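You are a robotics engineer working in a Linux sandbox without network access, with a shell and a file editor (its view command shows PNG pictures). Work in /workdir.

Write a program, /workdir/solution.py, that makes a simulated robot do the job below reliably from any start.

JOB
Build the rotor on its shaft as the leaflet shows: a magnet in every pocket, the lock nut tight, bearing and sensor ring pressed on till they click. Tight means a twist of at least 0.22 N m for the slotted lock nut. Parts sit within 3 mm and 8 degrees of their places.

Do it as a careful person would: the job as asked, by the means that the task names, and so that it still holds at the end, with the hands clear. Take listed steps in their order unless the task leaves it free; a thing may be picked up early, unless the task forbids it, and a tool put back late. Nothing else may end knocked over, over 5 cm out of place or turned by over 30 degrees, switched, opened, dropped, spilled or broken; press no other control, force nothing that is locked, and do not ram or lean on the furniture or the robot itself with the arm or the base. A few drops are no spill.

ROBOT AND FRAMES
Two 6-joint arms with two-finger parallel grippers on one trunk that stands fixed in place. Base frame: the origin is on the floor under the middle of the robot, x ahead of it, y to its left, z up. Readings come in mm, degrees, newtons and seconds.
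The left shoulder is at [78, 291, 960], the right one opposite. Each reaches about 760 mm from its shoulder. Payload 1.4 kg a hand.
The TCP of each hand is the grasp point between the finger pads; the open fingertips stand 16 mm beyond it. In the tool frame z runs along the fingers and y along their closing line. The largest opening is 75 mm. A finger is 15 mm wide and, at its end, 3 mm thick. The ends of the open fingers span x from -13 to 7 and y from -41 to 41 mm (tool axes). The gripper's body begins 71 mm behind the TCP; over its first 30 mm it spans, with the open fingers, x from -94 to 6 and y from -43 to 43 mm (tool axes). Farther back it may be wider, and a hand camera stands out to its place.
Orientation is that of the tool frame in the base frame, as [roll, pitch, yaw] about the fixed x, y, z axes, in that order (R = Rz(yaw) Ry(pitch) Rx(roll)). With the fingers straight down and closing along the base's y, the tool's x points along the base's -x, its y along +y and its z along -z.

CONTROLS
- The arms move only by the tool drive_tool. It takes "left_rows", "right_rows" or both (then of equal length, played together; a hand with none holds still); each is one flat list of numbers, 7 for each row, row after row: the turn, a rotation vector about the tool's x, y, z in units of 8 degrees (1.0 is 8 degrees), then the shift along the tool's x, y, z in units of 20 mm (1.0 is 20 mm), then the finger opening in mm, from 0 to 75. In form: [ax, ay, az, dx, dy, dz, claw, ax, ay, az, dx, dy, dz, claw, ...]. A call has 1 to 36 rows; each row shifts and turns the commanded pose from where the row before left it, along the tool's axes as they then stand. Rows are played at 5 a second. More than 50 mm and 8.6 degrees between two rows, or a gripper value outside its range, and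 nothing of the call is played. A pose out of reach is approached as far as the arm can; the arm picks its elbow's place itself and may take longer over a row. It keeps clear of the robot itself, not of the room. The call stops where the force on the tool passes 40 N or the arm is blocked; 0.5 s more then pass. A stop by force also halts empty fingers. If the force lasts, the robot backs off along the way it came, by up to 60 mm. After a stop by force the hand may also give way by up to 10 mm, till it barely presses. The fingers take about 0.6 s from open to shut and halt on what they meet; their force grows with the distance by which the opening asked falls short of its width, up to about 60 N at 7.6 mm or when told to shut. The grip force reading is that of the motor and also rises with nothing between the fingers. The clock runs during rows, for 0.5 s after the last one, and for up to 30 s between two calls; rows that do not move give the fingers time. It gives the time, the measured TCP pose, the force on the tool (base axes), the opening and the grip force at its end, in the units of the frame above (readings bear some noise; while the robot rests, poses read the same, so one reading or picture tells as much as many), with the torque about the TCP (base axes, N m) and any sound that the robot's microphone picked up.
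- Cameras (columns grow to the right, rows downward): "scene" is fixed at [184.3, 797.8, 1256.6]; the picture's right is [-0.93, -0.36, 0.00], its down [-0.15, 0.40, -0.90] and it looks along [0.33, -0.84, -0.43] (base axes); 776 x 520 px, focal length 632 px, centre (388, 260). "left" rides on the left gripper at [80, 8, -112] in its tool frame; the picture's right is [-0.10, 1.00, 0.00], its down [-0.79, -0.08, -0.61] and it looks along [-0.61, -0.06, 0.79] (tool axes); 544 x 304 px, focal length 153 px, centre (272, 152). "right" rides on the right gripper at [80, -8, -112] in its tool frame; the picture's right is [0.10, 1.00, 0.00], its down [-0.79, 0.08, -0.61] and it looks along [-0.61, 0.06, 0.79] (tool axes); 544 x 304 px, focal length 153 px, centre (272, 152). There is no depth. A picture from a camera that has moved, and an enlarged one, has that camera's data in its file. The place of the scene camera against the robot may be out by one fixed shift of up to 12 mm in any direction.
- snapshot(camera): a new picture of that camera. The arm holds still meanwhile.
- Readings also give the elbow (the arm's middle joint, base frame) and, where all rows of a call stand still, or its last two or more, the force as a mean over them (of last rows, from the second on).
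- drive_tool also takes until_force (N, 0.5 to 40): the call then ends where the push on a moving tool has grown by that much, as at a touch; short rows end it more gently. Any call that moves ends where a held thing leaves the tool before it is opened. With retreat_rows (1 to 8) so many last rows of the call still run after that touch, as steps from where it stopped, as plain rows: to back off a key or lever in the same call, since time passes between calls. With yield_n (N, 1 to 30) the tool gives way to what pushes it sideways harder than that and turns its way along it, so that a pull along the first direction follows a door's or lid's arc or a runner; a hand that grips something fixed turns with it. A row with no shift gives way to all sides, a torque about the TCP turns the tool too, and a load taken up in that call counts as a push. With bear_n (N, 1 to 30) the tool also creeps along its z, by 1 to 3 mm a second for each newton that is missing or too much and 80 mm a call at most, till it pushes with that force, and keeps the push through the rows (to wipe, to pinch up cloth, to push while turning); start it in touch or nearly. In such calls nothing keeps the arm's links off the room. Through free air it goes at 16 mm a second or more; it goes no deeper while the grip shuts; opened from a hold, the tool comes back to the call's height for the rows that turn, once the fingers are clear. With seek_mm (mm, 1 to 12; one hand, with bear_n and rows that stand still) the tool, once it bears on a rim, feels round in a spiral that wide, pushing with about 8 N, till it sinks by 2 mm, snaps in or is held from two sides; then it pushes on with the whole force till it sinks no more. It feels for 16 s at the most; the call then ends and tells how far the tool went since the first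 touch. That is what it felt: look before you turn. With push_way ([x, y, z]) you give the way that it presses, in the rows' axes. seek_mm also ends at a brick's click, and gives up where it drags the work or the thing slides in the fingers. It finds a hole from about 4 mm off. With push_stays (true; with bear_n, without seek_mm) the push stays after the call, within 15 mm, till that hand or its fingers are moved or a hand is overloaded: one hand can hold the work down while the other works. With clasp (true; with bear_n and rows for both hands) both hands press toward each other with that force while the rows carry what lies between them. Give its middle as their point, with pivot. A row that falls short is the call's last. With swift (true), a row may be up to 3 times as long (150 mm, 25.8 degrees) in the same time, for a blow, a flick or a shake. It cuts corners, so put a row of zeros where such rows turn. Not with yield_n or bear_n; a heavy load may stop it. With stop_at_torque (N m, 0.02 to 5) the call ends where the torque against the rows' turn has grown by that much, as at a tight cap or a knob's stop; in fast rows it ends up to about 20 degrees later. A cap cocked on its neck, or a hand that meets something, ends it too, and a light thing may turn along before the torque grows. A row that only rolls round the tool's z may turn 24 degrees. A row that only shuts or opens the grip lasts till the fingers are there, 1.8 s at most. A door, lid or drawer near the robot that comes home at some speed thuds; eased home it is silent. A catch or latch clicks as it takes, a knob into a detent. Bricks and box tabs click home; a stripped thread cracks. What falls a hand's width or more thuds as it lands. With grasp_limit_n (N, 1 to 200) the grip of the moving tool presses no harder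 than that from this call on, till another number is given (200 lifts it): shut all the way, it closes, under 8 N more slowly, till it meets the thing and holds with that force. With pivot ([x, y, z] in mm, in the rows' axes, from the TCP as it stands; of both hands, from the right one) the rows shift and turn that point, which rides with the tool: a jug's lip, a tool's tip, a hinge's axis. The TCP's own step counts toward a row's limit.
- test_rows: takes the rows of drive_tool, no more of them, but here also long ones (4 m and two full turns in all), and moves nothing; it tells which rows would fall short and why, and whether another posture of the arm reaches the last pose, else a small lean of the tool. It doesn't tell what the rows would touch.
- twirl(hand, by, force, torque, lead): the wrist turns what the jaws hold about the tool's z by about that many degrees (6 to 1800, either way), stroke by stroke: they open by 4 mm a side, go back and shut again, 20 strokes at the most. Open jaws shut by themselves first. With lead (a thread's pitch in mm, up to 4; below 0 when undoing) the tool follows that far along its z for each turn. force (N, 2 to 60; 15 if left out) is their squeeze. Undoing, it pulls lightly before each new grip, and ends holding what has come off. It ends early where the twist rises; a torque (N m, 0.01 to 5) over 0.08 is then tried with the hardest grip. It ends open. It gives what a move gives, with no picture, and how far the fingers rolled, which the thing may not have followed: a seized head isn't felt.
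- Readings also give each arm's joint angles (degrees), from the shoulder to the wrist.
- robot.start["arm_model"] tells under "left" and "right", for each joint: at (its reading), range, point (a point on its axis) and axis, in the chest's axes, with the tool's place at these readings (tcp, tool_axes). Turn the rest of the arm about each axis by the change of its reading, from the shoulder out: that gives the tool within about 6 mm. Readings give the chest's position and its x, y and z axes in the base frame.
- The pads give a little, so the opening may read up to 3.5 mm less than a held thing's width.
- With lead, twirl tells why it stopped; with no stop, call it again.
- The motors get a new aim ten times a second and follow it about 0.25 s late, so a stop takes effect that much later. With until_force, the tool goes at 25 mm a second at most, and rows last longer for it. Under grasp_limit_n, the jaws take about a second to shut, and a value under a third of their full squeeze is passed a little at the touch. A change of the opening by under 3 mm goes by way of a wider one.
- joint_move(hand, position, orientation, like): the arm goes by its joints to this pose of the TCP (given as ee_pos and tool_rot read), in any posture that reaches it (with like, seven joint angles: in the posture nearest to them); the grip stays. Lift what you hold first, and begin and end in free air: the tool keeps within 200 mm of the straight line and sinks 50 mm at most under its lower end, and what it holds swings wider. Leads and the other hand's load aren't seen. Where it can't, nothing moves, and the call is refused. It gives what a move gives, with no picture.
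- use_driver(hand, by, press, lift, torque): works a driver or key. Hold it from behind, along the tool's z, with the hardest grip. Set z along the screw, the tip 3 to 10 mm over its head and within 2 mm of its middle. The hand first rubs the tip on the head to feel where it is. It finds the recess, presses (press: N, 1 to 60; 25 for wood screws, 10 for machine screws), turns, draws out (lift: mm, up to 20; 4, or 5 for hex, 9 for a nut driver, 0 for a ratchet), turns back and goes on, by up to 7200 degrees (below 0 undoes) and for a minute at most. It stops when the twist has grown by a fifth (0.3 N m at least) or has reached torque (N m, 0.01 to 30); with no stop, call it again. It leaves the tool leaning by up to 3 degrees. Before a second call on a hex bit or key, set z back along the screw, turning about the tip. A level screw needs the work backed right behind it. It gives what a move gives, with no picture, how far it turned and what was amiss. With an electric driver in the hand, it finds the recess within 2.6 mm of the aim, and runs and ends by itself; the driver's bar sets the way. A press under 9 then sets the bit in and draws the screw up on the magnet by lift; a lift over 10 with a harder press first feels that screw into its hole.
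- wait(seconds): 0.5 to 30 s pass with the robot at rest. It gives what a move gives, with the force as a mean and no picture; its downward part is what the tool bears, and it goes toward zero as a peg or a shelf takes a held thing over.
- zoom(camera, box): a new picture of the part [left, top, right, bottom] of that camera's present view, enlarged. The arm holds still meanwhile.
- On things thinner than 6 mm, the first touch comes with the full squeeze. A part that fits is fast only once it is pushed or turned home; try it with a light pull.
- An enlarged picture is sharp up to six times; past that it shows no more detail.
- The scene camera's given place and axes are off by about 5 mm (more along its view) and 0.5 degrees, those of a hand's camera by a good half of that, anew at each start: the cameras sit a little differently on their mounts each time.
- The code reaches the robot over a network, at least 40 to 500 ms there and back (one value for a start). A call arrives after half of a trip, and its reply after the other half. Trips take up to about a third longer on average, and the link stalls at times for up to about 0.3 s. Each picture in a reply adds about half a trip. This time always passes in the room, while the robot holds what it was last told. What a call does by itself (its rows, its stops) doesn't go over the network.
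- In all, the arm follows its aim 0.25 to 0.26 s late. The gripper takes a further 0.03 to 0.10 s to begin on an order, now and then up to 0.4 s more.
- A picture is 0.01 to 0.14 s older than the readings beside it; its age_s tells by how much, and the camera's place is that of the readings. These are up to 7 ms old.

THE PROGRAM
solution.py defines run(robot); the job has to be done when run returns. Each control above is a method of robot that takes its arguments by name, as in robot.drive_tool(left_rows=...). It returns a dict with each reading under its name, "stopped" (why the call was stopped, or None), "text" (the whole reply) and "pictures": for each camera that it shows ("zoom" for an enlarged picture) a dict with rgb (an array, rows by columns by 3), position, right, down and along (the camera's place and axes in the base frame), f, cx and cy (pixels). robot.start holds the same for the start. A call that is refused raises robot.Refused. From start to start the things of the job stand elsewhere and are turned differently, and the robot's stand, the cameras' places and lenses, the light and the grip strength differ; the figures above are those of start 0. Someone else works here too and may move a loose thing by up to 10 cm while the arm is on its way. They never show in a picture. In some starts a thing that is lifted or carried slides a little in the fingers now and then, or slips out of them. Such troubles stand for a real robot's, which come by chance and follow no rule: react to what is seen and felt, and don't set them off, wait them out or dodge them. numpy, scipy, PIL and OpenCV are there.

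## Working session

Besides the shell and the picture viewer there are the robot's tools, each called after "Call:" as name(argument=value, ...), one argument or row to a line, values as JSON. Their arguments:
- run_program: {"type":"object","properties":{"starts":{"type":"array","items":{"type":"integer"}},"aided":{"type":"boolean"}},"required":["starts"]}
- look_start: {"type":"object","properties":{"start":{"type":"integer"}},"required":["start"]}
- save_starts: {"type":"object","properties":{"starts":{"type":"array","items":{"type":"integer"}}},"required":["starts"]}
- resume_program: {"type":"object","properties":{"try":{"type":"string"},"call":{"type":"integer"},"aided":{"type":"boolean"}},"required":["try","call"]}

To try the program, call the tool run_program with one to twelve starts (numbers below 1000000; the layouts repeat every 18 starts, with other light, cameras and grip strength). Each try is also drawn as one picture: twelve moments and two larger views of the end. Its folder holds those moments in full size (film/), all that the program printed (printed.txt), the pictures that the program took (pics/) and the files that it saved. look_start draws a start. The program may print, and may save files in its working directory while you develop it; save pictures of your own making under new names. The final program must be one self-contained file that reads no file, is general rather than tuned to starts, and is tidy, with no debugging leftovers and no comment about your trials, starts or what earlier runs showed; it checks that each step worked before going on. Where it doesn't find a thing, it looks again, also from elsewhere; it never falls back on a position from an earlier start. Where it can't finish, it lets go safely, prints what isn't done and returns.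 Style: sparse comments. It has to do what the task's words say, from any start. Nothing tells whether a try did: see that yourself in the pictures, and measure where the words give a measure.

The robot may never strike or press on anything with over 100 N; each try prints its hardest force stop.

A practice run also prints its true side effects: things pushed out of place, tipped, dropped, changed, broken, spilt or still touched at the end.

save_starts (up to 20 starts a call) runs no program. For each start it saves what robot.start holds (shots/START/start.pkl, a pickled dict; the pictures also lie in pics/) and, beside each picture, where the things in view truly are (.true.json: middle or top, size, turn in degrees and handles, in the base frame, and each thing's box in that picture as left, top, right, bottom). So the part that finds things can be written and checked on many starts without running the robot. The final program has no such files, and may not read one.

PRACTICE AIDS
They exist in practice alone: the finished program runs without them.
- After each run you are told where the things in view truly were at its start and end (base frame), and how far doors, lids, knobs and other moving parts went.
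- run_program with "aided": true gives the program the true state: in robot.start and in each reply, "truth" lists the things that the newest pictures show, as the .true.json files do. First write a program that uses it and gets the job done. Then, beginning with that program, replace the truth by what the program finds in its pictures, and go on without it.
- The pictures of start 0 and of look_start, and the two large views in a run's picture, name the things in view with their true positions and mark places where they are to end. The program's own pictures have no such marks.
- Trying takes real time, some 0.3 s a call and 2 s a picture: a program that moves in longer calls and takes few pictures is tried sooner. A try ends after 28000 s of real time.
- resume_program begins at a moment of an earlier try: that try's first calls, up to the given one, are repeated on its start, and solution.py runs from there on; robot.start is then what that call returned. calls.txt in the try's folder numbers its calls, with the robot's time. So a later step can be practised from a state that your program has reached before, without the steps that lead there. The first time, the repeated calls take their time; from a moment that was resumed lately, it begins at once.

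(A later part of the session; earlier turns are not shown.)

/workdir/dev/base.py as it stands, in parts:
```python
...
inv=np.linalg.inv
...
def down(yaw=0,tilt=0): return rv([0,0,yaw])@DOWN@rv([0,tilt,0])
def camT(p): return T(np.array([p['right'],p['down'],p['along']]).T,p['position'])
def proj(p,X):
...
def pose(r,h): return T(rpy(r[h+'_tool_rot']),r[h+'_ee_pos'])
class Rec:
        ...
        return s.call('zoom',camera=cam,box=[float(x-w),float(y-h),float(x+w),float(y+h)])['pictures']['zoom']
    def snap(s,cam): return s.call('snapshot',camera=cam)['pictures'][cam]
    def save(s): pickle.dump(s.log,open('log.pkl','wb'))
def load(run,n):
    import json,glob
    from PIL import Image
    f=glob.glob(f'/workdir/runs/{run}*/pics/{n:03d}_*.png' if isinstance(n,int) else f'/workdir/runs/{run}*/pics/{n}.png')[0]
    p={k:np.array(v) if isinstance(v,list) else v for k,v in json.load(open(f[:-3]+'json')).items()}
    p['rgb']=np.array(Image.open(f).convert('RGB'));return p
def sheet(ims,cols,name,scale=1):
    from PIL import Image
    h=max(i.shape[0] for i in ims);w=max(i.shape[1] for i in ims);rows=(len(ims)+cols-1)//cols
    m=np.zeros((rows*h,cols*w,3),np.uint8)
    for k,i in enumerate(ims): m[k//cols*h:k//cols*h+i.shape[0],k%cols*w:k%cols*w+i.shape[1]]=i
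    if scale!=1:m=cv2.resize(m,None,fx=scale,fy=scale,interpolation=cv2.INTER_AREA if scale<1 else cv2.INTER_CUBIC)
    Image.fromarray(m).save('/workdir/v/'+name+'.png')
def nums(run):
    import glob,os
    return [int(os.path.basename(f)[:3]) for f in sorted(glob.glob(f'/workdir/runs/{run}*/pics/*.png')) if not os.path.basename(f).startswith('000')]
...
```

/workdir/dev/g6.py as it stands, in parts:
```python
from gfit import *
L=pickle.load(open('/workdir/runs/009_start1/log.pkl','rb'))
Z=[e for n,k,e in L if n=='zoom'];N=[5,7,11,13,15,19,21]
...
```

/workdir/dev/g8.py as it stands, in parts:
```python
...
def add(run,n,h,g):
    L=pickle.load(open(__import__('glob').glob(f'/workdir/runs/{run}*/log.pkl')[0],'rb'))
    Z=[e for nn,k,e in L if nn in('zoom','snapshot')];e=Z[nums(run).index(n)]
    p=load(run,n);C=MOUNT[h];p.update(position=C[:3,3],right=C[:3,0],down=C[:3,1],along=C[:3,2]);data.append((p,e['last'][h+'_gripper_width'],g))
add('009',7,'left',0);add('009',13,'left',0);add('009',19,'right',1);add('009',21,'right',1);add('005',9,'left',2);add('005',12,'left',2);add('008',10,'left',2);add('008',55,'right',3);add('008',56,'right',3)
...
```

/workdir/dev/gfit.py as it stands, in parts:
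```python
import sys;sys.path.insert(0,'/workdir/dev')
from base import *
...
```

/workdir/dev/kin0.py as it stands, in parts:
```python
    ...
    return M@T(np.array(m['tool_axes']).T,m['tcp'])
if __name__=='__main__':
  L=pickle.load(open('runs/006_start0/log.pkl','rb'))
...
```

View /workdir/v/a.png

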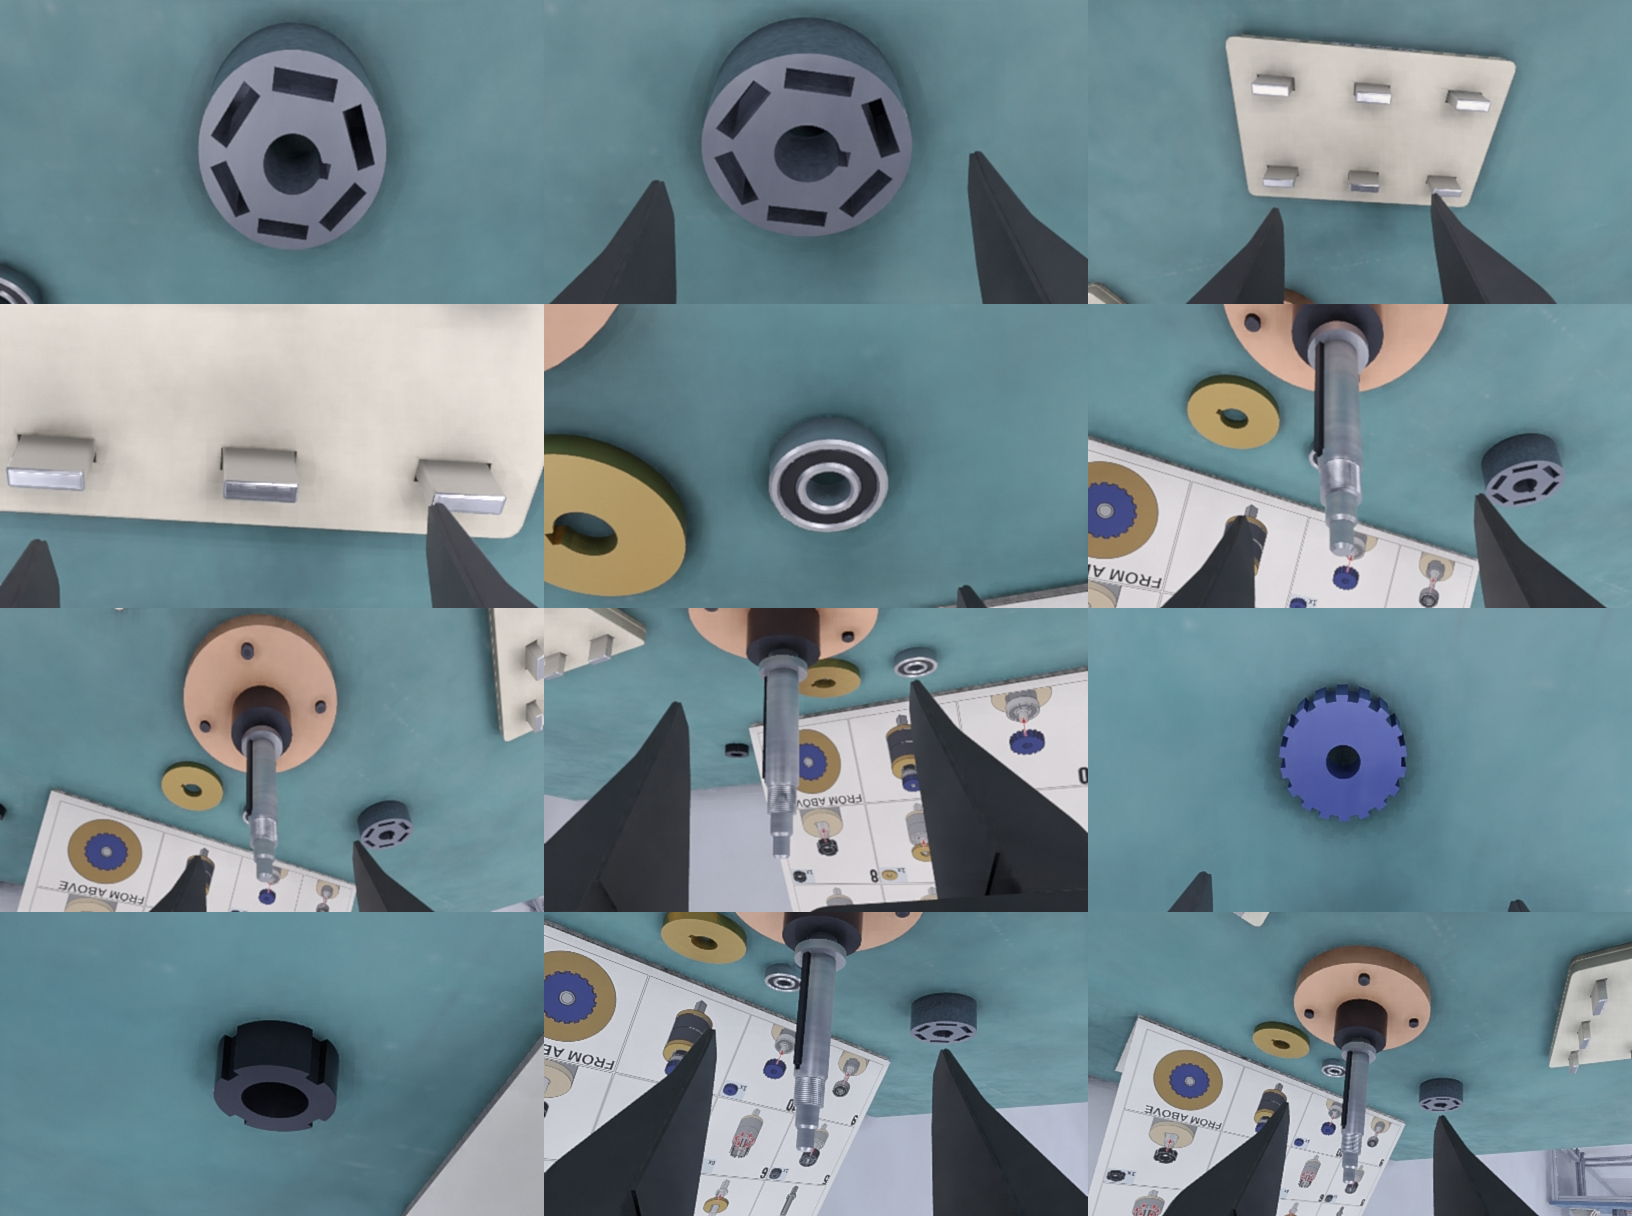

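View /workdir/v/b.png

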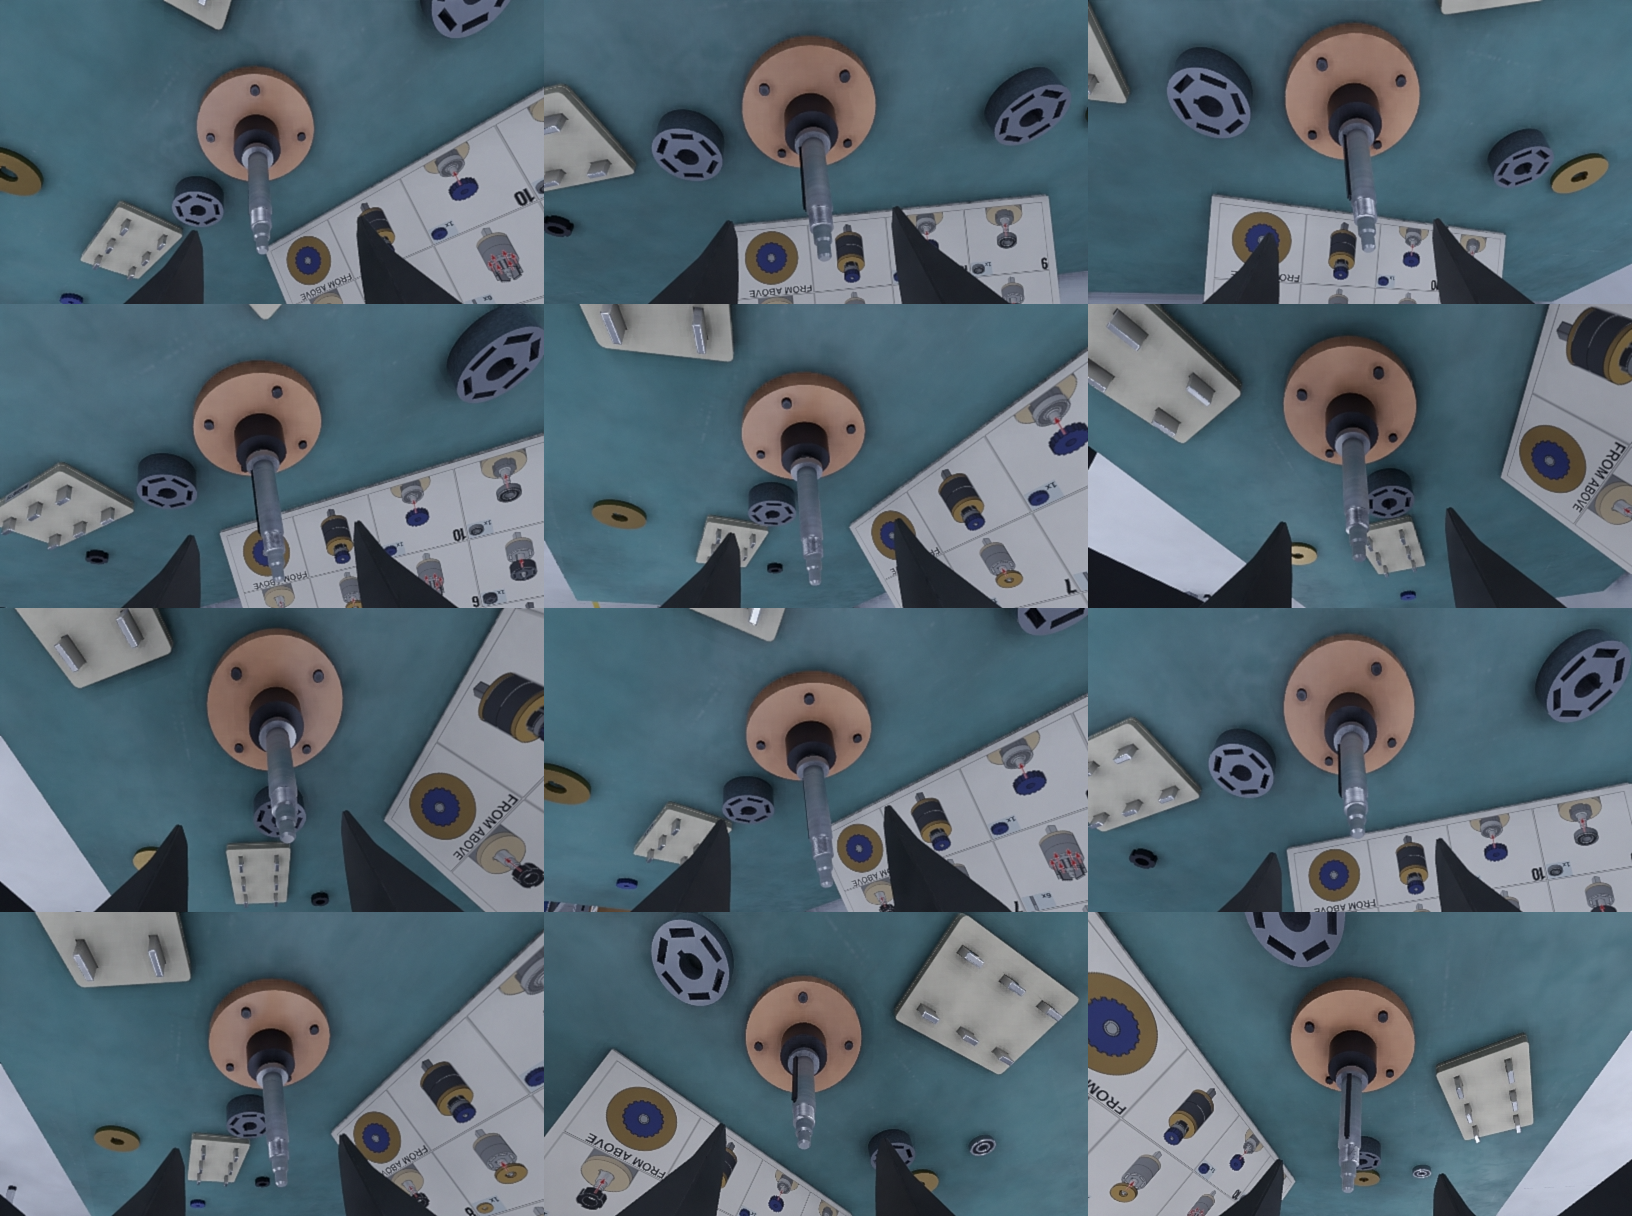

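```bash
mkdir -p /workdir/src && cd /workdir && cat > src/a_geom.py <<'EOF'
"""Builds the rotor on its shaft: disc, stack, magnets, stack, magnets, disc, nut, bearing, ring.

Lengths are in mm, angles in degrees. Parts are located by fitting their edges in the pictures.
"""
import itertools
import math

import cv2
import numpy as np
from numpy.linalg import inv, norm
from scipy.optimize import least_squares
from scipy.spatial import ConvexHull
from scipy.spatial.transform import Rotation

TABLE = 740.0
UP = np.array([0.0, 0.0, 1.0])


class Trouble(Exception):
    """A step did not work out."""


# ---------------------------------------------------------------- geometry

def rot_x(a):
    c, s = math.cos(math.radians(a)), math.sin(math.radians(a))
    return np.array([[1, 0, 0], [0, c, -s], [0, s, c]])


def rot_y(a):
    c, s = math.cos(math.radians(a)), math.sin(math.radians(a))
    return np.array([[c, 0, s], [0, 1, 0], [-s, 0, c]])


def rot_z(a):
    c, s = math.cos(math.radians(a)), math.sin(math.radians(a))
    return np.array([[c, -s, 0], [s, c, 0], [0, 0, 1]])


def rot(v):
    return cv2.Rodrigues(np.radians(np.asarray(v, float)))[0]


def rotvec(R):
    return Rotation.from_matrix(R).as_rotvec(degrees=True)


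def frame(p=(0, 0, 0), R=None):
    M = np.eye(4)
    M[:3, 3] = p
    if R is not None:
        M[:3, :3] = R
    return M


def upright(x, y, z, yaw=0.0):
    return frame((x, y, z), rot_z(yaw))


def twist(x):
    return frame(x[:3], rot(x[3:6]))


def untwist(M):
    return np.r_[M[:3, 3], rotvec(M[:3, :3])]


def apply(M, P):
    return np.asarray(P, float) @ M[:3, :3].T + M[:3, 3]


def raised(M, dz):
    return frame((0, 0, dz)) @ M


def yaw_of(M):
    return math.degrees(math.atan2(M[1, 0] - M[0, 1], M[0, 0] + M[1, 1]))


def tilt_of(M):
    return math.degrees(math.acos(min(1.0, M[2, 2])))


def wrap(a, period=360.0):
    return (a + period / 2) % period - period / 2


def between(A, B, t):
    return A @ twist(untwist(inv(A) @ B) * t)


# ---------------------------------------------------------------- kinematics

DOWN = np.diag([-1.0, 1.0, -1.0])
SHOULDER = {"left": np.array([60.0, 300.0, 960.0]), "right": np.array([60.0, -300.0, 960.0])}
WRIST_TO_TCP = np.array([44.0, 0.0, 166.3])
UPPER_ARM, FOREARM, WRIST_LINK = 264.0, np.array([245.0, 0.0, 60.0]), 74.0
Q_MIN = np.array([-100.0, -88.0, 26.0, -88.0, -88.0, -118.0])
Q_MAX = np.array([100.0, 118.0, 170.0, 88.0, 88.0, 118.0])


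def leaning(yaw, lean):
    """Tool axes with a level closing line and the fingers pointing down and towards yaw."""
    return rot_z(yaw) @ DOWN @ rot_y(-lean)


def links(side, q):
    """Shoulder, elbow, first and second wrist joint, and the tool's pose."""
    swing, pitch = rot_z(q[0]), rot_y(q[1] + q[2] + q[3] - 180)
    shoulder = SHOULDER[side] + swing[:, 0] * 20
    elbow = shoulder + swing @ rot_y(q[1])[:, 2] * UPPER_ARM
    knuckle = elbow + swing @ rot_y(q[1] + q[2] - 90) @ FOREARM
    wrist = knuckle - swing @ pitch[:, 2] * WRIST_LINK
    R = swing @ pitch @ rot_x(q[4]) @ rot_z(q[5]) @ DOWN
    return shoulder, elbow, knuckle, wrist, frame(wrist + R @ WRIST_TO_TCP, R)


def forward(side, q):
    return links(side, q)[4]


def inverse(side, M):
    w = M[:3, 3] - M[:3, :3] @ WRIST_TO_TCP - SHOULDER[side]
    swing = math.degrees(math.atan2(w[1], w[0]))
    R = rot_z(-swing) @ M[:3, :3] @ DOWN
    pitch = math.atan2(R[0, 2], R[2, 2])
    x = math.hypot(w[0], w[1]) - 20 + WRIST_LINK * math.sin(pitch)
    z = w[2] + WRIST_LINK * math.cos(pitch)
    fore = math.hypot(FOREARM[0], FOREARM[2])
    c = (x * x + z * z - UPPER_ARM ** 2 - fore ** 2) / (2 * UPPER_ARM * fore)
    if abs(c) > 1:
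        return None
    bend = math.acos(c)
    q2 = math.atan2(x, z) - math.atan2(fore * math.sin(bend), UPPER_ARM + fore * c)
    q3 = bend + math.atan2(FOREARM[2], FOREARM[0])
    q5 = -math.asin(max(-1.0, min(1.0, R[1, 2])))
    q6 = math.atan2(R[1, 0], R[1, 1])
    return np.degrees([math.radians(swing), q2, q3, pitch + math.pi - q2 - q3, q5, q6])


def margin(q):
    return -99.0 if q is None else float(min((q - Q_MIN).min(), (Q_MAX - q).min()))


def bearing_from(side, p):
    d = np.asarray(p)[:2] - SHOULDER[side][:2]
    return math.degrees(math.atan2(d[1], d[0]))


EOF
cat > src/b_shapes.py <<'EOF'
# ---------------------------------------------------------------- shapes
# An edge sample is a point, its direction and its shade: +1 if the side on the left
# (seen from the eye) is the darker one, -1 if it is the lighter one, 0 if that is open.

def circle(r, z, shade=0, centre=(0, 0), step=3.0, gaps=()):
    n = max(10, int(2 * math.pi * r / step))
    a = (np.arange(n) + 0.5) * 360 / n
    for middle, half in gaps:
        a = a[abs(wrap(a - middle)) > half]
    c, s, one = np.cos(np.radians(a)), np.sin(np.radians(a)), np.ones(len(a))
    return np.c_[centre[0] + r * c, centre[1] + r * s, z * one, -s, c, 0 * one, shade * one]


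def line(a, b, shade=0, step=2.5, trim=0.8):
    a, b = np.array(a, float), np.array(b, float)
    length = norm(b - a)
    n = max(2, int(length / step))
    t = np.linspace(trim, length - trim, n)[:, None]
    d = (b - a) / length
    return np.c_[a + t * d, np.tile(d, (n, 1)), np.full(n, shade)]


def outline(points, z, shade=0, step=2.5, trim=0.8, closed=True):
    ends = list(points[1:]) + list(points[:1] if closed else [])
    return np.vstack([line((*a, z), (*b, z), shade, step, trim) for a, b in zip(points, ends)])


def rectangle(x0, x1, y0, y1):
    return [(x0, y0), (x1, y0), (x1, y1), (x0, y1)]


def moved(M, edges):
    return np.c_[apply(M, edges[:, :3]), edges[:, 3:6] @ M[:3, :3].T, edges[:, 6]]


class Cylinder:
    def __init__(self, r, z0, z1, centre=(0, 0)):
        self.r, self.z0, self.z1, self.centre = r, z0, z1, np.array(centre, float)

    def sides(self, eye, step=2.5):
        d = eye[:2] - self.centre
        if norm(d) <= self.r + 1:
            return np.zeros((0, 7))
        a, b = math.atan2(d[1], d[0]), math.acos(self.r / norm(d))
        spots = [self.centre + self.r * np.array([math.cos(a + s * b), math.sin(a + s * b)]) for s in (1, -1)]
        return np.vstack([line((*p, self.z0), (*p, self.z1), step=step) for p in spots])

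    def hides(self, eye, P, grow):
        d, o = P - eye, eye[:2] - self.centre
        a, b = (d[:, :2] ** 2).sum(1) + 1e-9, d[:, :2] @ o
        disc = b * b - a * (o @ o - (self.r + grow) ** 2)
        root = np.sqrt(np.maximum(disc, 0))
        dz = np.where(abs(d[:, 2]) < 1e-9, 1e-9, d[:, 2])
        t0, t1 = (self.z0 - grow - eye[2]) / dz, (self.z1 + grow - eye[2]) / dz
        enter = np.maximum((-b - root) / a, np.minimum(t0, t1))
        leave = np.minimum((-b + root) / a, np.maximum(t0, t1))
        return (disc > 0) & (np.maximum(enter, 0) < np.minimum(leave, 1))

    def points(self):
        levels = np.linspace(self.z0, self.z1, max(2, int((self.z1 - self.z0) / 4) + 1))
        step = min(4.0, self.r / 4 + 0.6)
        rings = [circle(self.r, z, centre=self.centre, step=step) for z in levels]
        rings += [circle(r, self.z1, centre=self.centre, step=5) for r in np.arange(self.r - 5, 1, -6)]
        return np.vstack(rings)[:, :3]


class Hull:
    def __init__(self, corners):
        self.corners = np.array(corners, float)
        self.planes = np.unique(ConvexHull(self.corners).equations.round(5), axis=0)

    def distance(self, P):
        return (P @ self.planes[:, :3].T + self.planes[:, 3]).max(1)

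    def hides(self, eye, P, grow):
        start = self.planes[:, :3] @ eye + self.planes[:, 3] - grow
        rate = (P - eye) @ self.planes[:, :3].T
        rate[abs(rate) < 1e-9] = 1e-9
        t = -start / rate
        return np.where(rate < 0, t, 0).max(1).clip(0) < np.where(rate > 0, t, 1).min(1).clip(max=1)


class Box(Hull):
    def __init__(self, xs, ys, zs):
        super().__init__(list(itertools.product(xs, ys, zs)))
        self.spans = xs, ys, zs

    def points(self):
        step = max(2.5, norm(np.ptp(self.corners, axis=0)) / 30)
        axes = [np.linspace(a, b, max(2, int((b - a) / step) + 1)) for a, b in self.spans]
        P = np.array(list(itertools.product(*axes)))
        return P[self.distance(P) > -1e-3]


class Shape:
    def __init__(self, edges, solids, round_solids=(), symmetry=0):
        self.fixed, self.solids, self.round_solids = np.vstack(edges), list(solids), list(round_solids)
        self.symmetry = symmetry
        self._cloud = None

    def edges(self, eye):
        E = np.vstack([self.fixed] + [c.sides(eye) for c in self.round_solids])
        return E[~self.hides(eye, E[:, :3], -0.12)]

    def hides(self, eye, P, grow):
        hidden = np.zeros(len(P), bool)
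        for solid in self.solids:
            hidden |= solid.hides(eye, P, grow)
        return hidden

    def cloud(self):
        if self._cloud is None:
            self._cloud = np.vstack([s.points() for s in self.solids])
        return self._cloud


def round_part(radius, height, edges, symmetry, gaps=(), step=3.0):
    body = Cylinder(radius, 0, height)
    rims = [circle(radius, z, gaps=gaps, step=step) for z in (0, height)]
    shape = Shape(rims + edges, [body], [body], symmetry)
    shape.radius, shape.height = radius, height
    return shape


def keyed_bore(z):
    slot = [(8.8, -2.37), (11.75, -2.37), (11.75, 2.37), (8.8, 2.37)]
    return [circle(9.1, z, 1, step=2, gaps=[(0, 19)]), outline(slot, z, 1, 0.7, 0.5, closed=False)]


def pocket_rims(z):
    rim = outline(rectangle(18.76, 24.21, -8.72, 8.72), z, 1, 1.8)
    return [moved(upright(0, 0, 0, a), rim) for a in POCKET_ANGLES]


def nut_slots():
    slot = outline([(14.8, 2), (12.6, 2), (12.6, -2), (14.8, -2)], 11, 0, 0.8, 0.5, closed=False)
    flanks = [line((14.85, y, 0), (14.85, y, 11), step=2) for y in (-2, 2)]
    return [moved(upright(0, 0, 0, a), np.vstack([slot] + flanks)) for a in range(0, 360, 90)]


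def make_magnet():
    x, y, z = MAGNET_SIZE / [2, 2, 1]
    corners = rectangle(-x, x, -y, y)
    edges = [outline(corners, h, 0, 0.9, 1.0) for h in (0, z)] + [line((*c, 0), (*c, z), 0, 1.0, 1.0) for c in corners]
    shape = Shape(edges, [Box((-x, x), (-y, y), (0, z))], symmetry=180)
    shape.height = z
    return shape


def make_tray():
    rim = outline(rectangle(-42, 42, -70.5, 70.5), TRAY_HEIGHT, -1, 3.0, 6.0)
    shape = Shape([rim], [Box((-42, 42), (-70.5, 70.5), (0, TRAY_HEIGHT))], symmetry=180)
    shape.radius, shape.height = 60.0, TRAY_HEIGHT
    return shape


def make_fixture():
    """The bolted base with the shaft; its x points along the key."""
    base, boss, collar = Cylinder(56, 0, 14), Cylinder(21.7, 14, 38), Cylinder(14, 46, 50)
    shaft = [Cylinder(8.7, 38, 116), Cylinder(7.5, 116, 131), Cylinder(5.8, 131, 142), Cylinder(4.35, 142, 154)]
    bolts = [Cylinder(3.9, 14, 17.7, rot_z(a)[:2, 0] * 44) for a in range(45, 360, 90)]
    edges = [circle(56, 14, step=4), circle(56, 0, step=6), circle(21.7, 14), circle(14, 46), circle(4.35, 154, step=1.5)]
    edges += [circle(b.r, z, centre=b.centre, step=1.5) for b in bolts for z in (b.z0, b.z1)]
    key = Box((8, 11.3), (-2, 2), (50, 113))
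    return Shape(edges, [base, boss, collar, key] + shaft + bolts, [base, boss] + shaft, 90)


POCKET_ANGLES = range(30, 360, 60)
POCKET_RADIUS = 21.48
MAGNET_SIZE = np.array([4.6, 16.6, 24.0])
TRAY_HEIGHT = 11.0
TRAY_SLOTS = [frame((x, y, 4)) for x in (-24, 24) for y in (-48, 0, 48)]
SHAFT_TOP = 154.0
FIXTURE = make_fixture()
SHAPES = {
    "disc": round_part(29, 8, keyed_bore(8), 360),
    "stack": round_part(29, 26, keyed_bore(26) + pocket_rims(26), 360),
    "nut": round_part(15, 11, [circle(8.2, 11, 1, step=1.5)] + nut_slots(), 90,
                      [(a, 10) for a in range(0, 360, 90)], 1.5),
    "bearing": round_part(16, 10, [circle(12.8, 10, 1, step=2), circle(8.7, 10, -1, step=2),
                                   circle(6, 10, 1, step=2)], 0, step=2),
    "ring": round_part(17, 10, [circle(4.5, 10, 1, step=0.8)], 0, step=1.5),
    "magnet": make_magnet(),
    "tray": make_tray(),
}

FINGER_EDGE, FINGER_TIP = 6.5, 16.0
FINGER_PROFILE = [(16.0, 2.82), (-11.26, 7.62), (-35.0, 17.45), (-58.0, 26.0)]


def finger_hulls(sign):
    def section(z, thick):
        back = -5.85 - 0.88 * (FINGER_TIP - z)
        return [(x, sign * d, z) for x, d in ((FINGER_EDGE, 0), (FINGER_EDGE, thick), (back, 0), (back, 3.0 + thick / 4))]
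    return [Hull(section(*a) + section(*b)) for a, b in zip(FINGER_PROFILE, FINGER_PROFILE[1:])]


FINGERS = {sign: finger_hulls(sign) for sign in (-1, 1)}
HAND_BODY = [Box((-94, 10), (-48, 48), (-101, -58)), Box((-76, -12), (-34, 34), (-200, -101)),
             Box((-12, 80), (-16, 16), (-135, -108)), Box((66, 108), (-22, 22), (-142, -102))]
MOUNT = {"left": frame((80, 8, -111.3), rot((-28.47, -31.37, 91.78))),
         "right": frame((80, -8, -111.3), rot((-30.56, -27.75, 81.12)))}


class HandShape:
    def __init__(self, width):
        self.width = width
        self.pieces = [(h, np.array([0, s * width / 2, 0])) for s in (-1, 1) for h in FINGERS[s]]
        self.body = [(h, np.zeros(3)) for h in HAND_BODY]

    def edges(self, eye):
        lines = []
        for s in (-1, 1):
            ridge = [(FINGER_EDGE, s * (self.width / 2 + d), z) for z, d in FINGER_PROFILE[:3]]
            inner = s * (self.width / 2 + 0.07)
            lines += [line(a, b, step=1.5) for a, b in zip(ridge, ridge[1:])]
            lines.append(line((FINGER_EDGE, inner, FINGER_TIP), ridge[0], step=0.4, trim=0.6))
            if self.width > 50:
                heel = (-5.85, inner, FINGER_TIP)
                lines.append(line((FINGER_EDGE, inner, FINGER_TIP), heel, step=1.2, trim=2.5))
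                lines.append(line(heel, (-32.25, s * (self.width / 2 + 1), -14), step=2, trim=3))
        return np.vstack(lines)

    def hides(self, eye, P, grow):
        hidden = np.zeros(len(P), bool)
        for hull, shift in self.pieces + self.body[:1]:
            hidden |= hull.hides(eye - shift, P - shift, grow)
        return hidden

    def corners(self):
        return np.vstack([h.corners + shift for h, shift in self.pieces + self.body])


EOF
cat > src/c_vision.py <<'EOF'
# ---------------------------------------------------------------- vision

class View:
    """A picture with its camera's pose and the things known to block it."""

    def __init__(self, picture, camera=None):
        self.rgb = np.asarray(picture["rgb"], np.float32)
        self.f, self.centre = float(picture["f"]), np.array([picture["cx"], picture["cy"]], float)
        if camera is None:
            camera = frame(picture["position"], np.array([picture[k] for k in ("right", "down", "along")]).T)
        self.camera = camera
        self.size = np.array(self.rgb.shape[1::-1])
        self.blockers = []
        self._responses = None

    def project(self, P):
        X = apply(inv(self.camera), P)
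        return X[..., :2] / np.maximum(X[..., 2:], 1e-3) * self.f + self.centre

    def inside(self, uv, border=3):
        return ((uv > border) & (uv < self.size - border)).all(-1)

    def sample(self, image, uv):
        grid = (np.atleast_3d(uv) if uv.ndim == 3 else uv[None]).astype(np.float32) - 0.5
        out = cv2.remap(image, grid[..., 0], grid[..., 1], cv2.INTER_LINEAR, borderMode=cv2.BORDER_REPLICATE)
        return out if uv.ndim == 3 else out[0]

    def blocked(self, P, blockers, grow=0.8):
        hidden = np.zeros(len(P), bool)
        for shape, M in blockers:
            back = inv(M)
            hidden |= shape.hides(apply(back, self.camera[:3, 3]), apply(back, P), grow)
        return hidden

    def responses(self):
        """How strongly each pixel looks like an edge, for eight directions."""
        if self._responses is None:
            soft = cv2.GaussianBlur(self.rgb, (0, 0), 1.0)
            gx, gy = cv2.Sobel(soft, -1, 1, 0) / 8, cv2.Sobel(soft, -1, 0, 1) / 8
            xx, xy, yy = (gx * gx).sum(2), (gx * gy).sum(2), (gy * gy).sum(2)
            power = xx + yy + 1e-6
            strength = power / (power + (1.0 + 0.03 * soft.mean(2)) ** 2)
            maps = []
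            for a in np.arange(8) * math.pi / 8:
                c, s = math.cos(a), math.sin(a)
                maps.append(strength * ((xx * c * c + 2 * xy * c * s + yy * s * s) / power) ** 5)
            maps = np.array(maps, np.float32)
            self._responses = [cv2.GaussianBlur(m, (0, 0), 1.3) for m in maps - 0.5 * maps.mean(0)]
        return self._responses

    def trace(self, shape, M, blockers=()):
        """The shape's visible edge samples: points, pixels, normals, shades and Jacobians."""
        K = inv(self.camera) @ M
        E = shape.edges(inv(K)[:3, 3])
        X, D = apply(K, E[:, :3]), E[:, 3:6] @ K[:3, :3].T
        depth = np.maximum(X[:, 2:], 1e-3)
        uv = X[:, :2] / depth * self.f + self.centre
        along = D[:, :2] - X[:, :2] / depth * D[:, 2:]
        length = norm(along, axis=1)
        keep = self.inside(uv) & (X[:, 2] > 10) & (length > 0.2)
        keep[keep] = ~self.blocked(apply(M, E[keep, :3]), list(self.blockers) + list(blockers))
        E, X, uv, along = E[keep], X[keep], uv[keep], along[keep] / length[keep, None]
        n = np.c_[-along[:, 1], along[:, 0]]
        a = (np.c_[n, -(n * X[:, :2]).sum(1) / X[:, 2]] * self.f / X[:, 2:]) @ K[:3, :3]
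        return uv, n, E[:, 6], np.c_[a, np.radians(np.cross(E[:, :3], a))]

    def nearest_edges(self, uv, n, shade, reach):
        """Offset along each normal to the likeliest edge, and a weight for it."""
        s = np.arange(-reach - 1.5, reach + 1.6, 0.5)
        spots = uv[:, None] + s[None, :, None] * n[:, None]
        t = np.c_[n[:, 1], -n[:, 0]][:, None] * 1.3
        profile = sum(self.sample(self.rgb, spots + k * t) for k in (-1, 0, 1)) / 3
        step = profile[:, 4:] - profile[:, :-4]
        g = norm(step, axis=2)
        a, b, c = g[:, :-2], g[:, 1:-1], g[:, 2:]
        valid = (b >= a) & (b >= c) & (step[:, 1:-1].sum(2) * shade[:, None] >= 0)
        s = s[3:-3]
        i = np.argmax(valid * np.sqrt(b) * np.exp(-0.7 * (s / reach) ** 2), 1)
        k = np.arange(len(uv))
        a, b, c = a[k, i], b[k, i], c[k, i]
        offset = s[i] + np.clip((a - c) / (2 * (a - 2 * b + c) - 1e-6), -1, 1) * 0.5
        floor = 4.0 + 0.06 * profile.mean((1, 2))
        return offset, valid[k, i] * b * b / (b * b + floor * floor)


class Fit:
    def __init__(self, pose, info, score, count):
        self.pose, self.info, self.score, self.count = pose, info, score, count


def prior_info(sigma):
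    sigma = np.asarray(sigma, float)
    return np.diag(sigma ** -2.0) if sigma.ndim == 1 else inv(sigma)


def refine(views, shape, start, prior, sigma, blockers=(), reaches=(5, 3, 2, 2)):
    """Pulls the shape's edges onto those of the pictures, held near the prior pose."""
    M, held = start, prior_info(sigma)
    info, score, count = np.zeros((6, 6)), 0.0, 0
    for reach in reaches:
        rows = []
        for view in views:
            uv, n, shade, J = view.trace(shape, M, blockers)
            if len(uv):
                rows.append(np.c_[J, np.array(view.nearest_edges(uv, n, shade, reach)).T])
        if sum(map(len, rows)) < 12:
            return Fit(start, np.zeros((6, 6)), 0.0, 0)
        rows = np.vstack(rows)
        J, offset, weight = rows[:, :6], rows[:, 6], rows[:, 7]
        away, x = untwist(inv(prior) @ M), np.zeros(6)
        trust = min(1.0, 60 / len(J)) / (0.12 * reach) ** 2
        for scale in (0.6, 0.4, 0.3, 0.2, 0.2):
            w = trust * weight / (1 + ((offset - J @ x) / (scale * reach)) ** 2)
            info = J.T @ (J * w[:, None])
            x = np.linalg.solve(info + held, J.T @ (w * offset) - held @ away)
        M = M @ twist(x)
        score, count = float((weight * np.exp(-(offset - J @ x) ** 2)).mean()), len(J)
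    return Fit(M, info, score, count)


def best_shift(view, shape, M, span, blockers):
    """Slides the shape across the line of sight, by up to span mm, to where its edges match best."""
    uv, n, _, _ = view.trace(shape, M, blockers)
    if len(uv) < 12:
        return -1.0, M
    pick = np.linspace(0, len(uv) - 1, min(len(uv), 160)).astype(int)
    depth = np.clip(apply(inv(view.camera), apply(M, [0, 0, getattr(shape, "height", 0)]))[2], 30, None)
    r = int(np.clip(span * view.f / depth, 2, 110))
    maps = view.responses()
    total = np.zeros((2 * r + 1, 2 * r + 1), np.float32)
    bins = np.round(np.arctan2(n[pick, 1], n[pick, 0]) * 8 / math.pi).astype(int) % 8
    for (u, v), k in zip(uv[pick].astype(int), bins):
        patch = maps[k][max(v - r, 0):v + r + 1, max(u - r, 0):u + r + 1]
        top, left = max(r - v, 0), max(r - u, 0)
        total[top:top + patch.shape[0], left:left + patch.shape[1]] += patch
    axis = np.linspace(-1, 1, 2 * r + 1) ** 2
    total *= 1 - 0.08 * (axis[:, None] + axis)
    v, u = np.unravel_index(total.argmax(), total.shape)
    shift = view.camera[:3, :2] @ [u - r, v - r] * depth / view.f
    return total.max() / len(pick), frame(shift) @ M


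def locate(view, shape, prior, sigma, span, variants=None, blockers=(), keep=3):
    """Searches round the prior pose (and variants of it, in its own axes) and refines the best."""
    variants = [np.eye(4)] if variants is None else variants
    rough = sorted(((*best_shift(view, shape, prior @ V, span, blockers), i) for i, V in enumerate(variants)),
                   key=lambda r: -r[0])[:keep]
    fits = [refine([view], shape, M, prior @ variants[i], sigma, blockers, (7, 5, 3, 2, 2)) for _, M, i in rough]
    return max(fits, key=lambda f: f.score)


def turns(period, step):
    return [upright(0, 0, 0, a) for a in np.arange(-period / 2, period / 2, step)] if period else None


EOF
cat > dev/build.sh <<'EOF'
cat /workdir/src/*.py > /workdir/rotor.py
EOF
sh dev/build.sh
cat > dev/t1.py <<'EOF'
import sys;sys.path.insert(0,'/workdir');sys.path.insert(0,'/workdir/dev')
from rotor import *
import base,pickle,time
np.set_printoptions(precision=2,suppress=True,linewidth=200)
def draw(view,items,k=2):
    im=cv2.resize(np.clip(view.rgb,0,255).astype('uint8'),None,fx=k,fy=k,interpolation=cv2.INTER_CUBIC)
    for shape,M,col in items:
        for a in view.trace(shape,M)[0]: cv2.circle(im,(int(a[0]*k),int(a[1]*k)),1,col,-1)
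    return im
if __name__=='__main__':
    L=pickle.load(open('/workdir/runs/009_start1/log.pkl','rb'))
    Z=[(k,e) for n,k,e in L if n in('zoom','snapshot')];N=base.nums('009')
    mount={};ims=[]
    for h,n in(('left',7),('right',19)):
        e=Z[N.index(n)][1];v=View(base.load('009',n),MOUNT[h]);S=HandShape(e['last'][h+'_gripper_width'])
        f=locate(v,S,np.eye(4),[5,5,5,.4,.4,.4],12);print(h,f.score,untwist(f.pose));mount[h]=inv(f.pose)@MOUNT[h];ims.append(draw(v,[(S,f.pose,(255,0,0))]))
    out=[]
    for n,(k,e) in list(zip(N,Z))[-20:]:
        h=k['camera'];P=base.pose(e['last'],h);v=View(base.load('009',n),P@mount[h]);v.blockers=[(HandShape(75),P)]
        t=time.time()
        f=locate(v,FIXTURE,upright(479,-3,740,-90),[20,20,20,4,4,10],45,turns(90,6))
        print(n,h,round(f.score,2),f.count,untwist(f.pose),round(time.time()-t,2))
        ims.append(draw(v,[(FIXTURE,f.pose,(255,0,0))]))
        out.append((h,inverse(h,P),inverse(h,e['cmd'][h]),inv(P)@f.pose,f.info,n))
    pickle.dump((out,mount),open('/workdir/dev/t1.pkl','wb'))
    base.sheet(ims[:12],3,'a',.6)
EOF
rm -f v/a.png; python3 dev/t1.py
```

```text
left 0.9229447999911471 [ 2.43 -1.59 -3.45 -0.02 -0.14  0.07]
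right 0.9349839820190646 [-2.37 -1.   -1.26  0.08 -0.35  0.24]
26 left 0.85 344 [477.93 -11.15 741.29  -2.84  -2.09 -85.6 ] 0.11
28 left 0.7 343 [475.7  -11.68 738.98  -1.57  -0.9  -88.56] 0.11
30 left 0.49 344 [484.48 -19.22 739.8   -1.     0.4  -87.04] 0.13
33 left 0.83 355 [476.67  -4.83 742.17  -3.21  -2.12 -85.21] 0.11
35 left 0.82 346 [484.96  -1.89 744.97  -2.77  -1.04 -83.81] 0.12
37 left 0.83 369 [485.62  -7.47 742.65  -2.01  -1.26 -85.26] 0.11
39 left 0.83 364 [475.38  -9.22 741.94  -2.76  -1.62 -88.02] 0.1
42 left 0.85 344 [471.89  -4.78 741.33  -2.71  -0.76 -87.88] 0.1
44 left 0.76 367 [484.52 -17.13 740.96  -1.76  -2.62 -86.97] 0.11
46 left 0.83 357 [474.55   0.8  742.09  -3.21   0.51 -84.51] 0.11
50 right 0.83 320 [486.1    8.48 741.43   1.99  -0.66 -91.16] 0.11
52 right 0.83 369 [478.86  -4.59 738.85  -0.75  -0.29 -93.06] 0.11
55 right 0.84 368 [491.96  10.42 742.02   2.31  -0.6  -91.84] 0.11
57 right 0.81 352 [475.87   0.48 740.22   0.2   -0.63 -90.59] 0.12
59 right 0.85 336 [485.38  13.98 746.04   2.71  -0.08 -88.98] 0.11
61 right 0.87 357 [483.37  20.25 740.11   2.64   1.12 -88.99] 0.11
64 right 0.86 342 [493.69  -1.23 744.74   2.63  -2.16 -94.31] 0.11
66 right 0.86 323 [478.99  -1.3  741.72   0.66   0.64 -93.43] 0.1
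68 right 0.83 358 [496.76   4.7  744.53   2.63  -0.88 -93.89] 0.12
70 right 0.8 341 [488.87  13.15 744.62   1.98  -0.18 -89.5 ] 0.12
```

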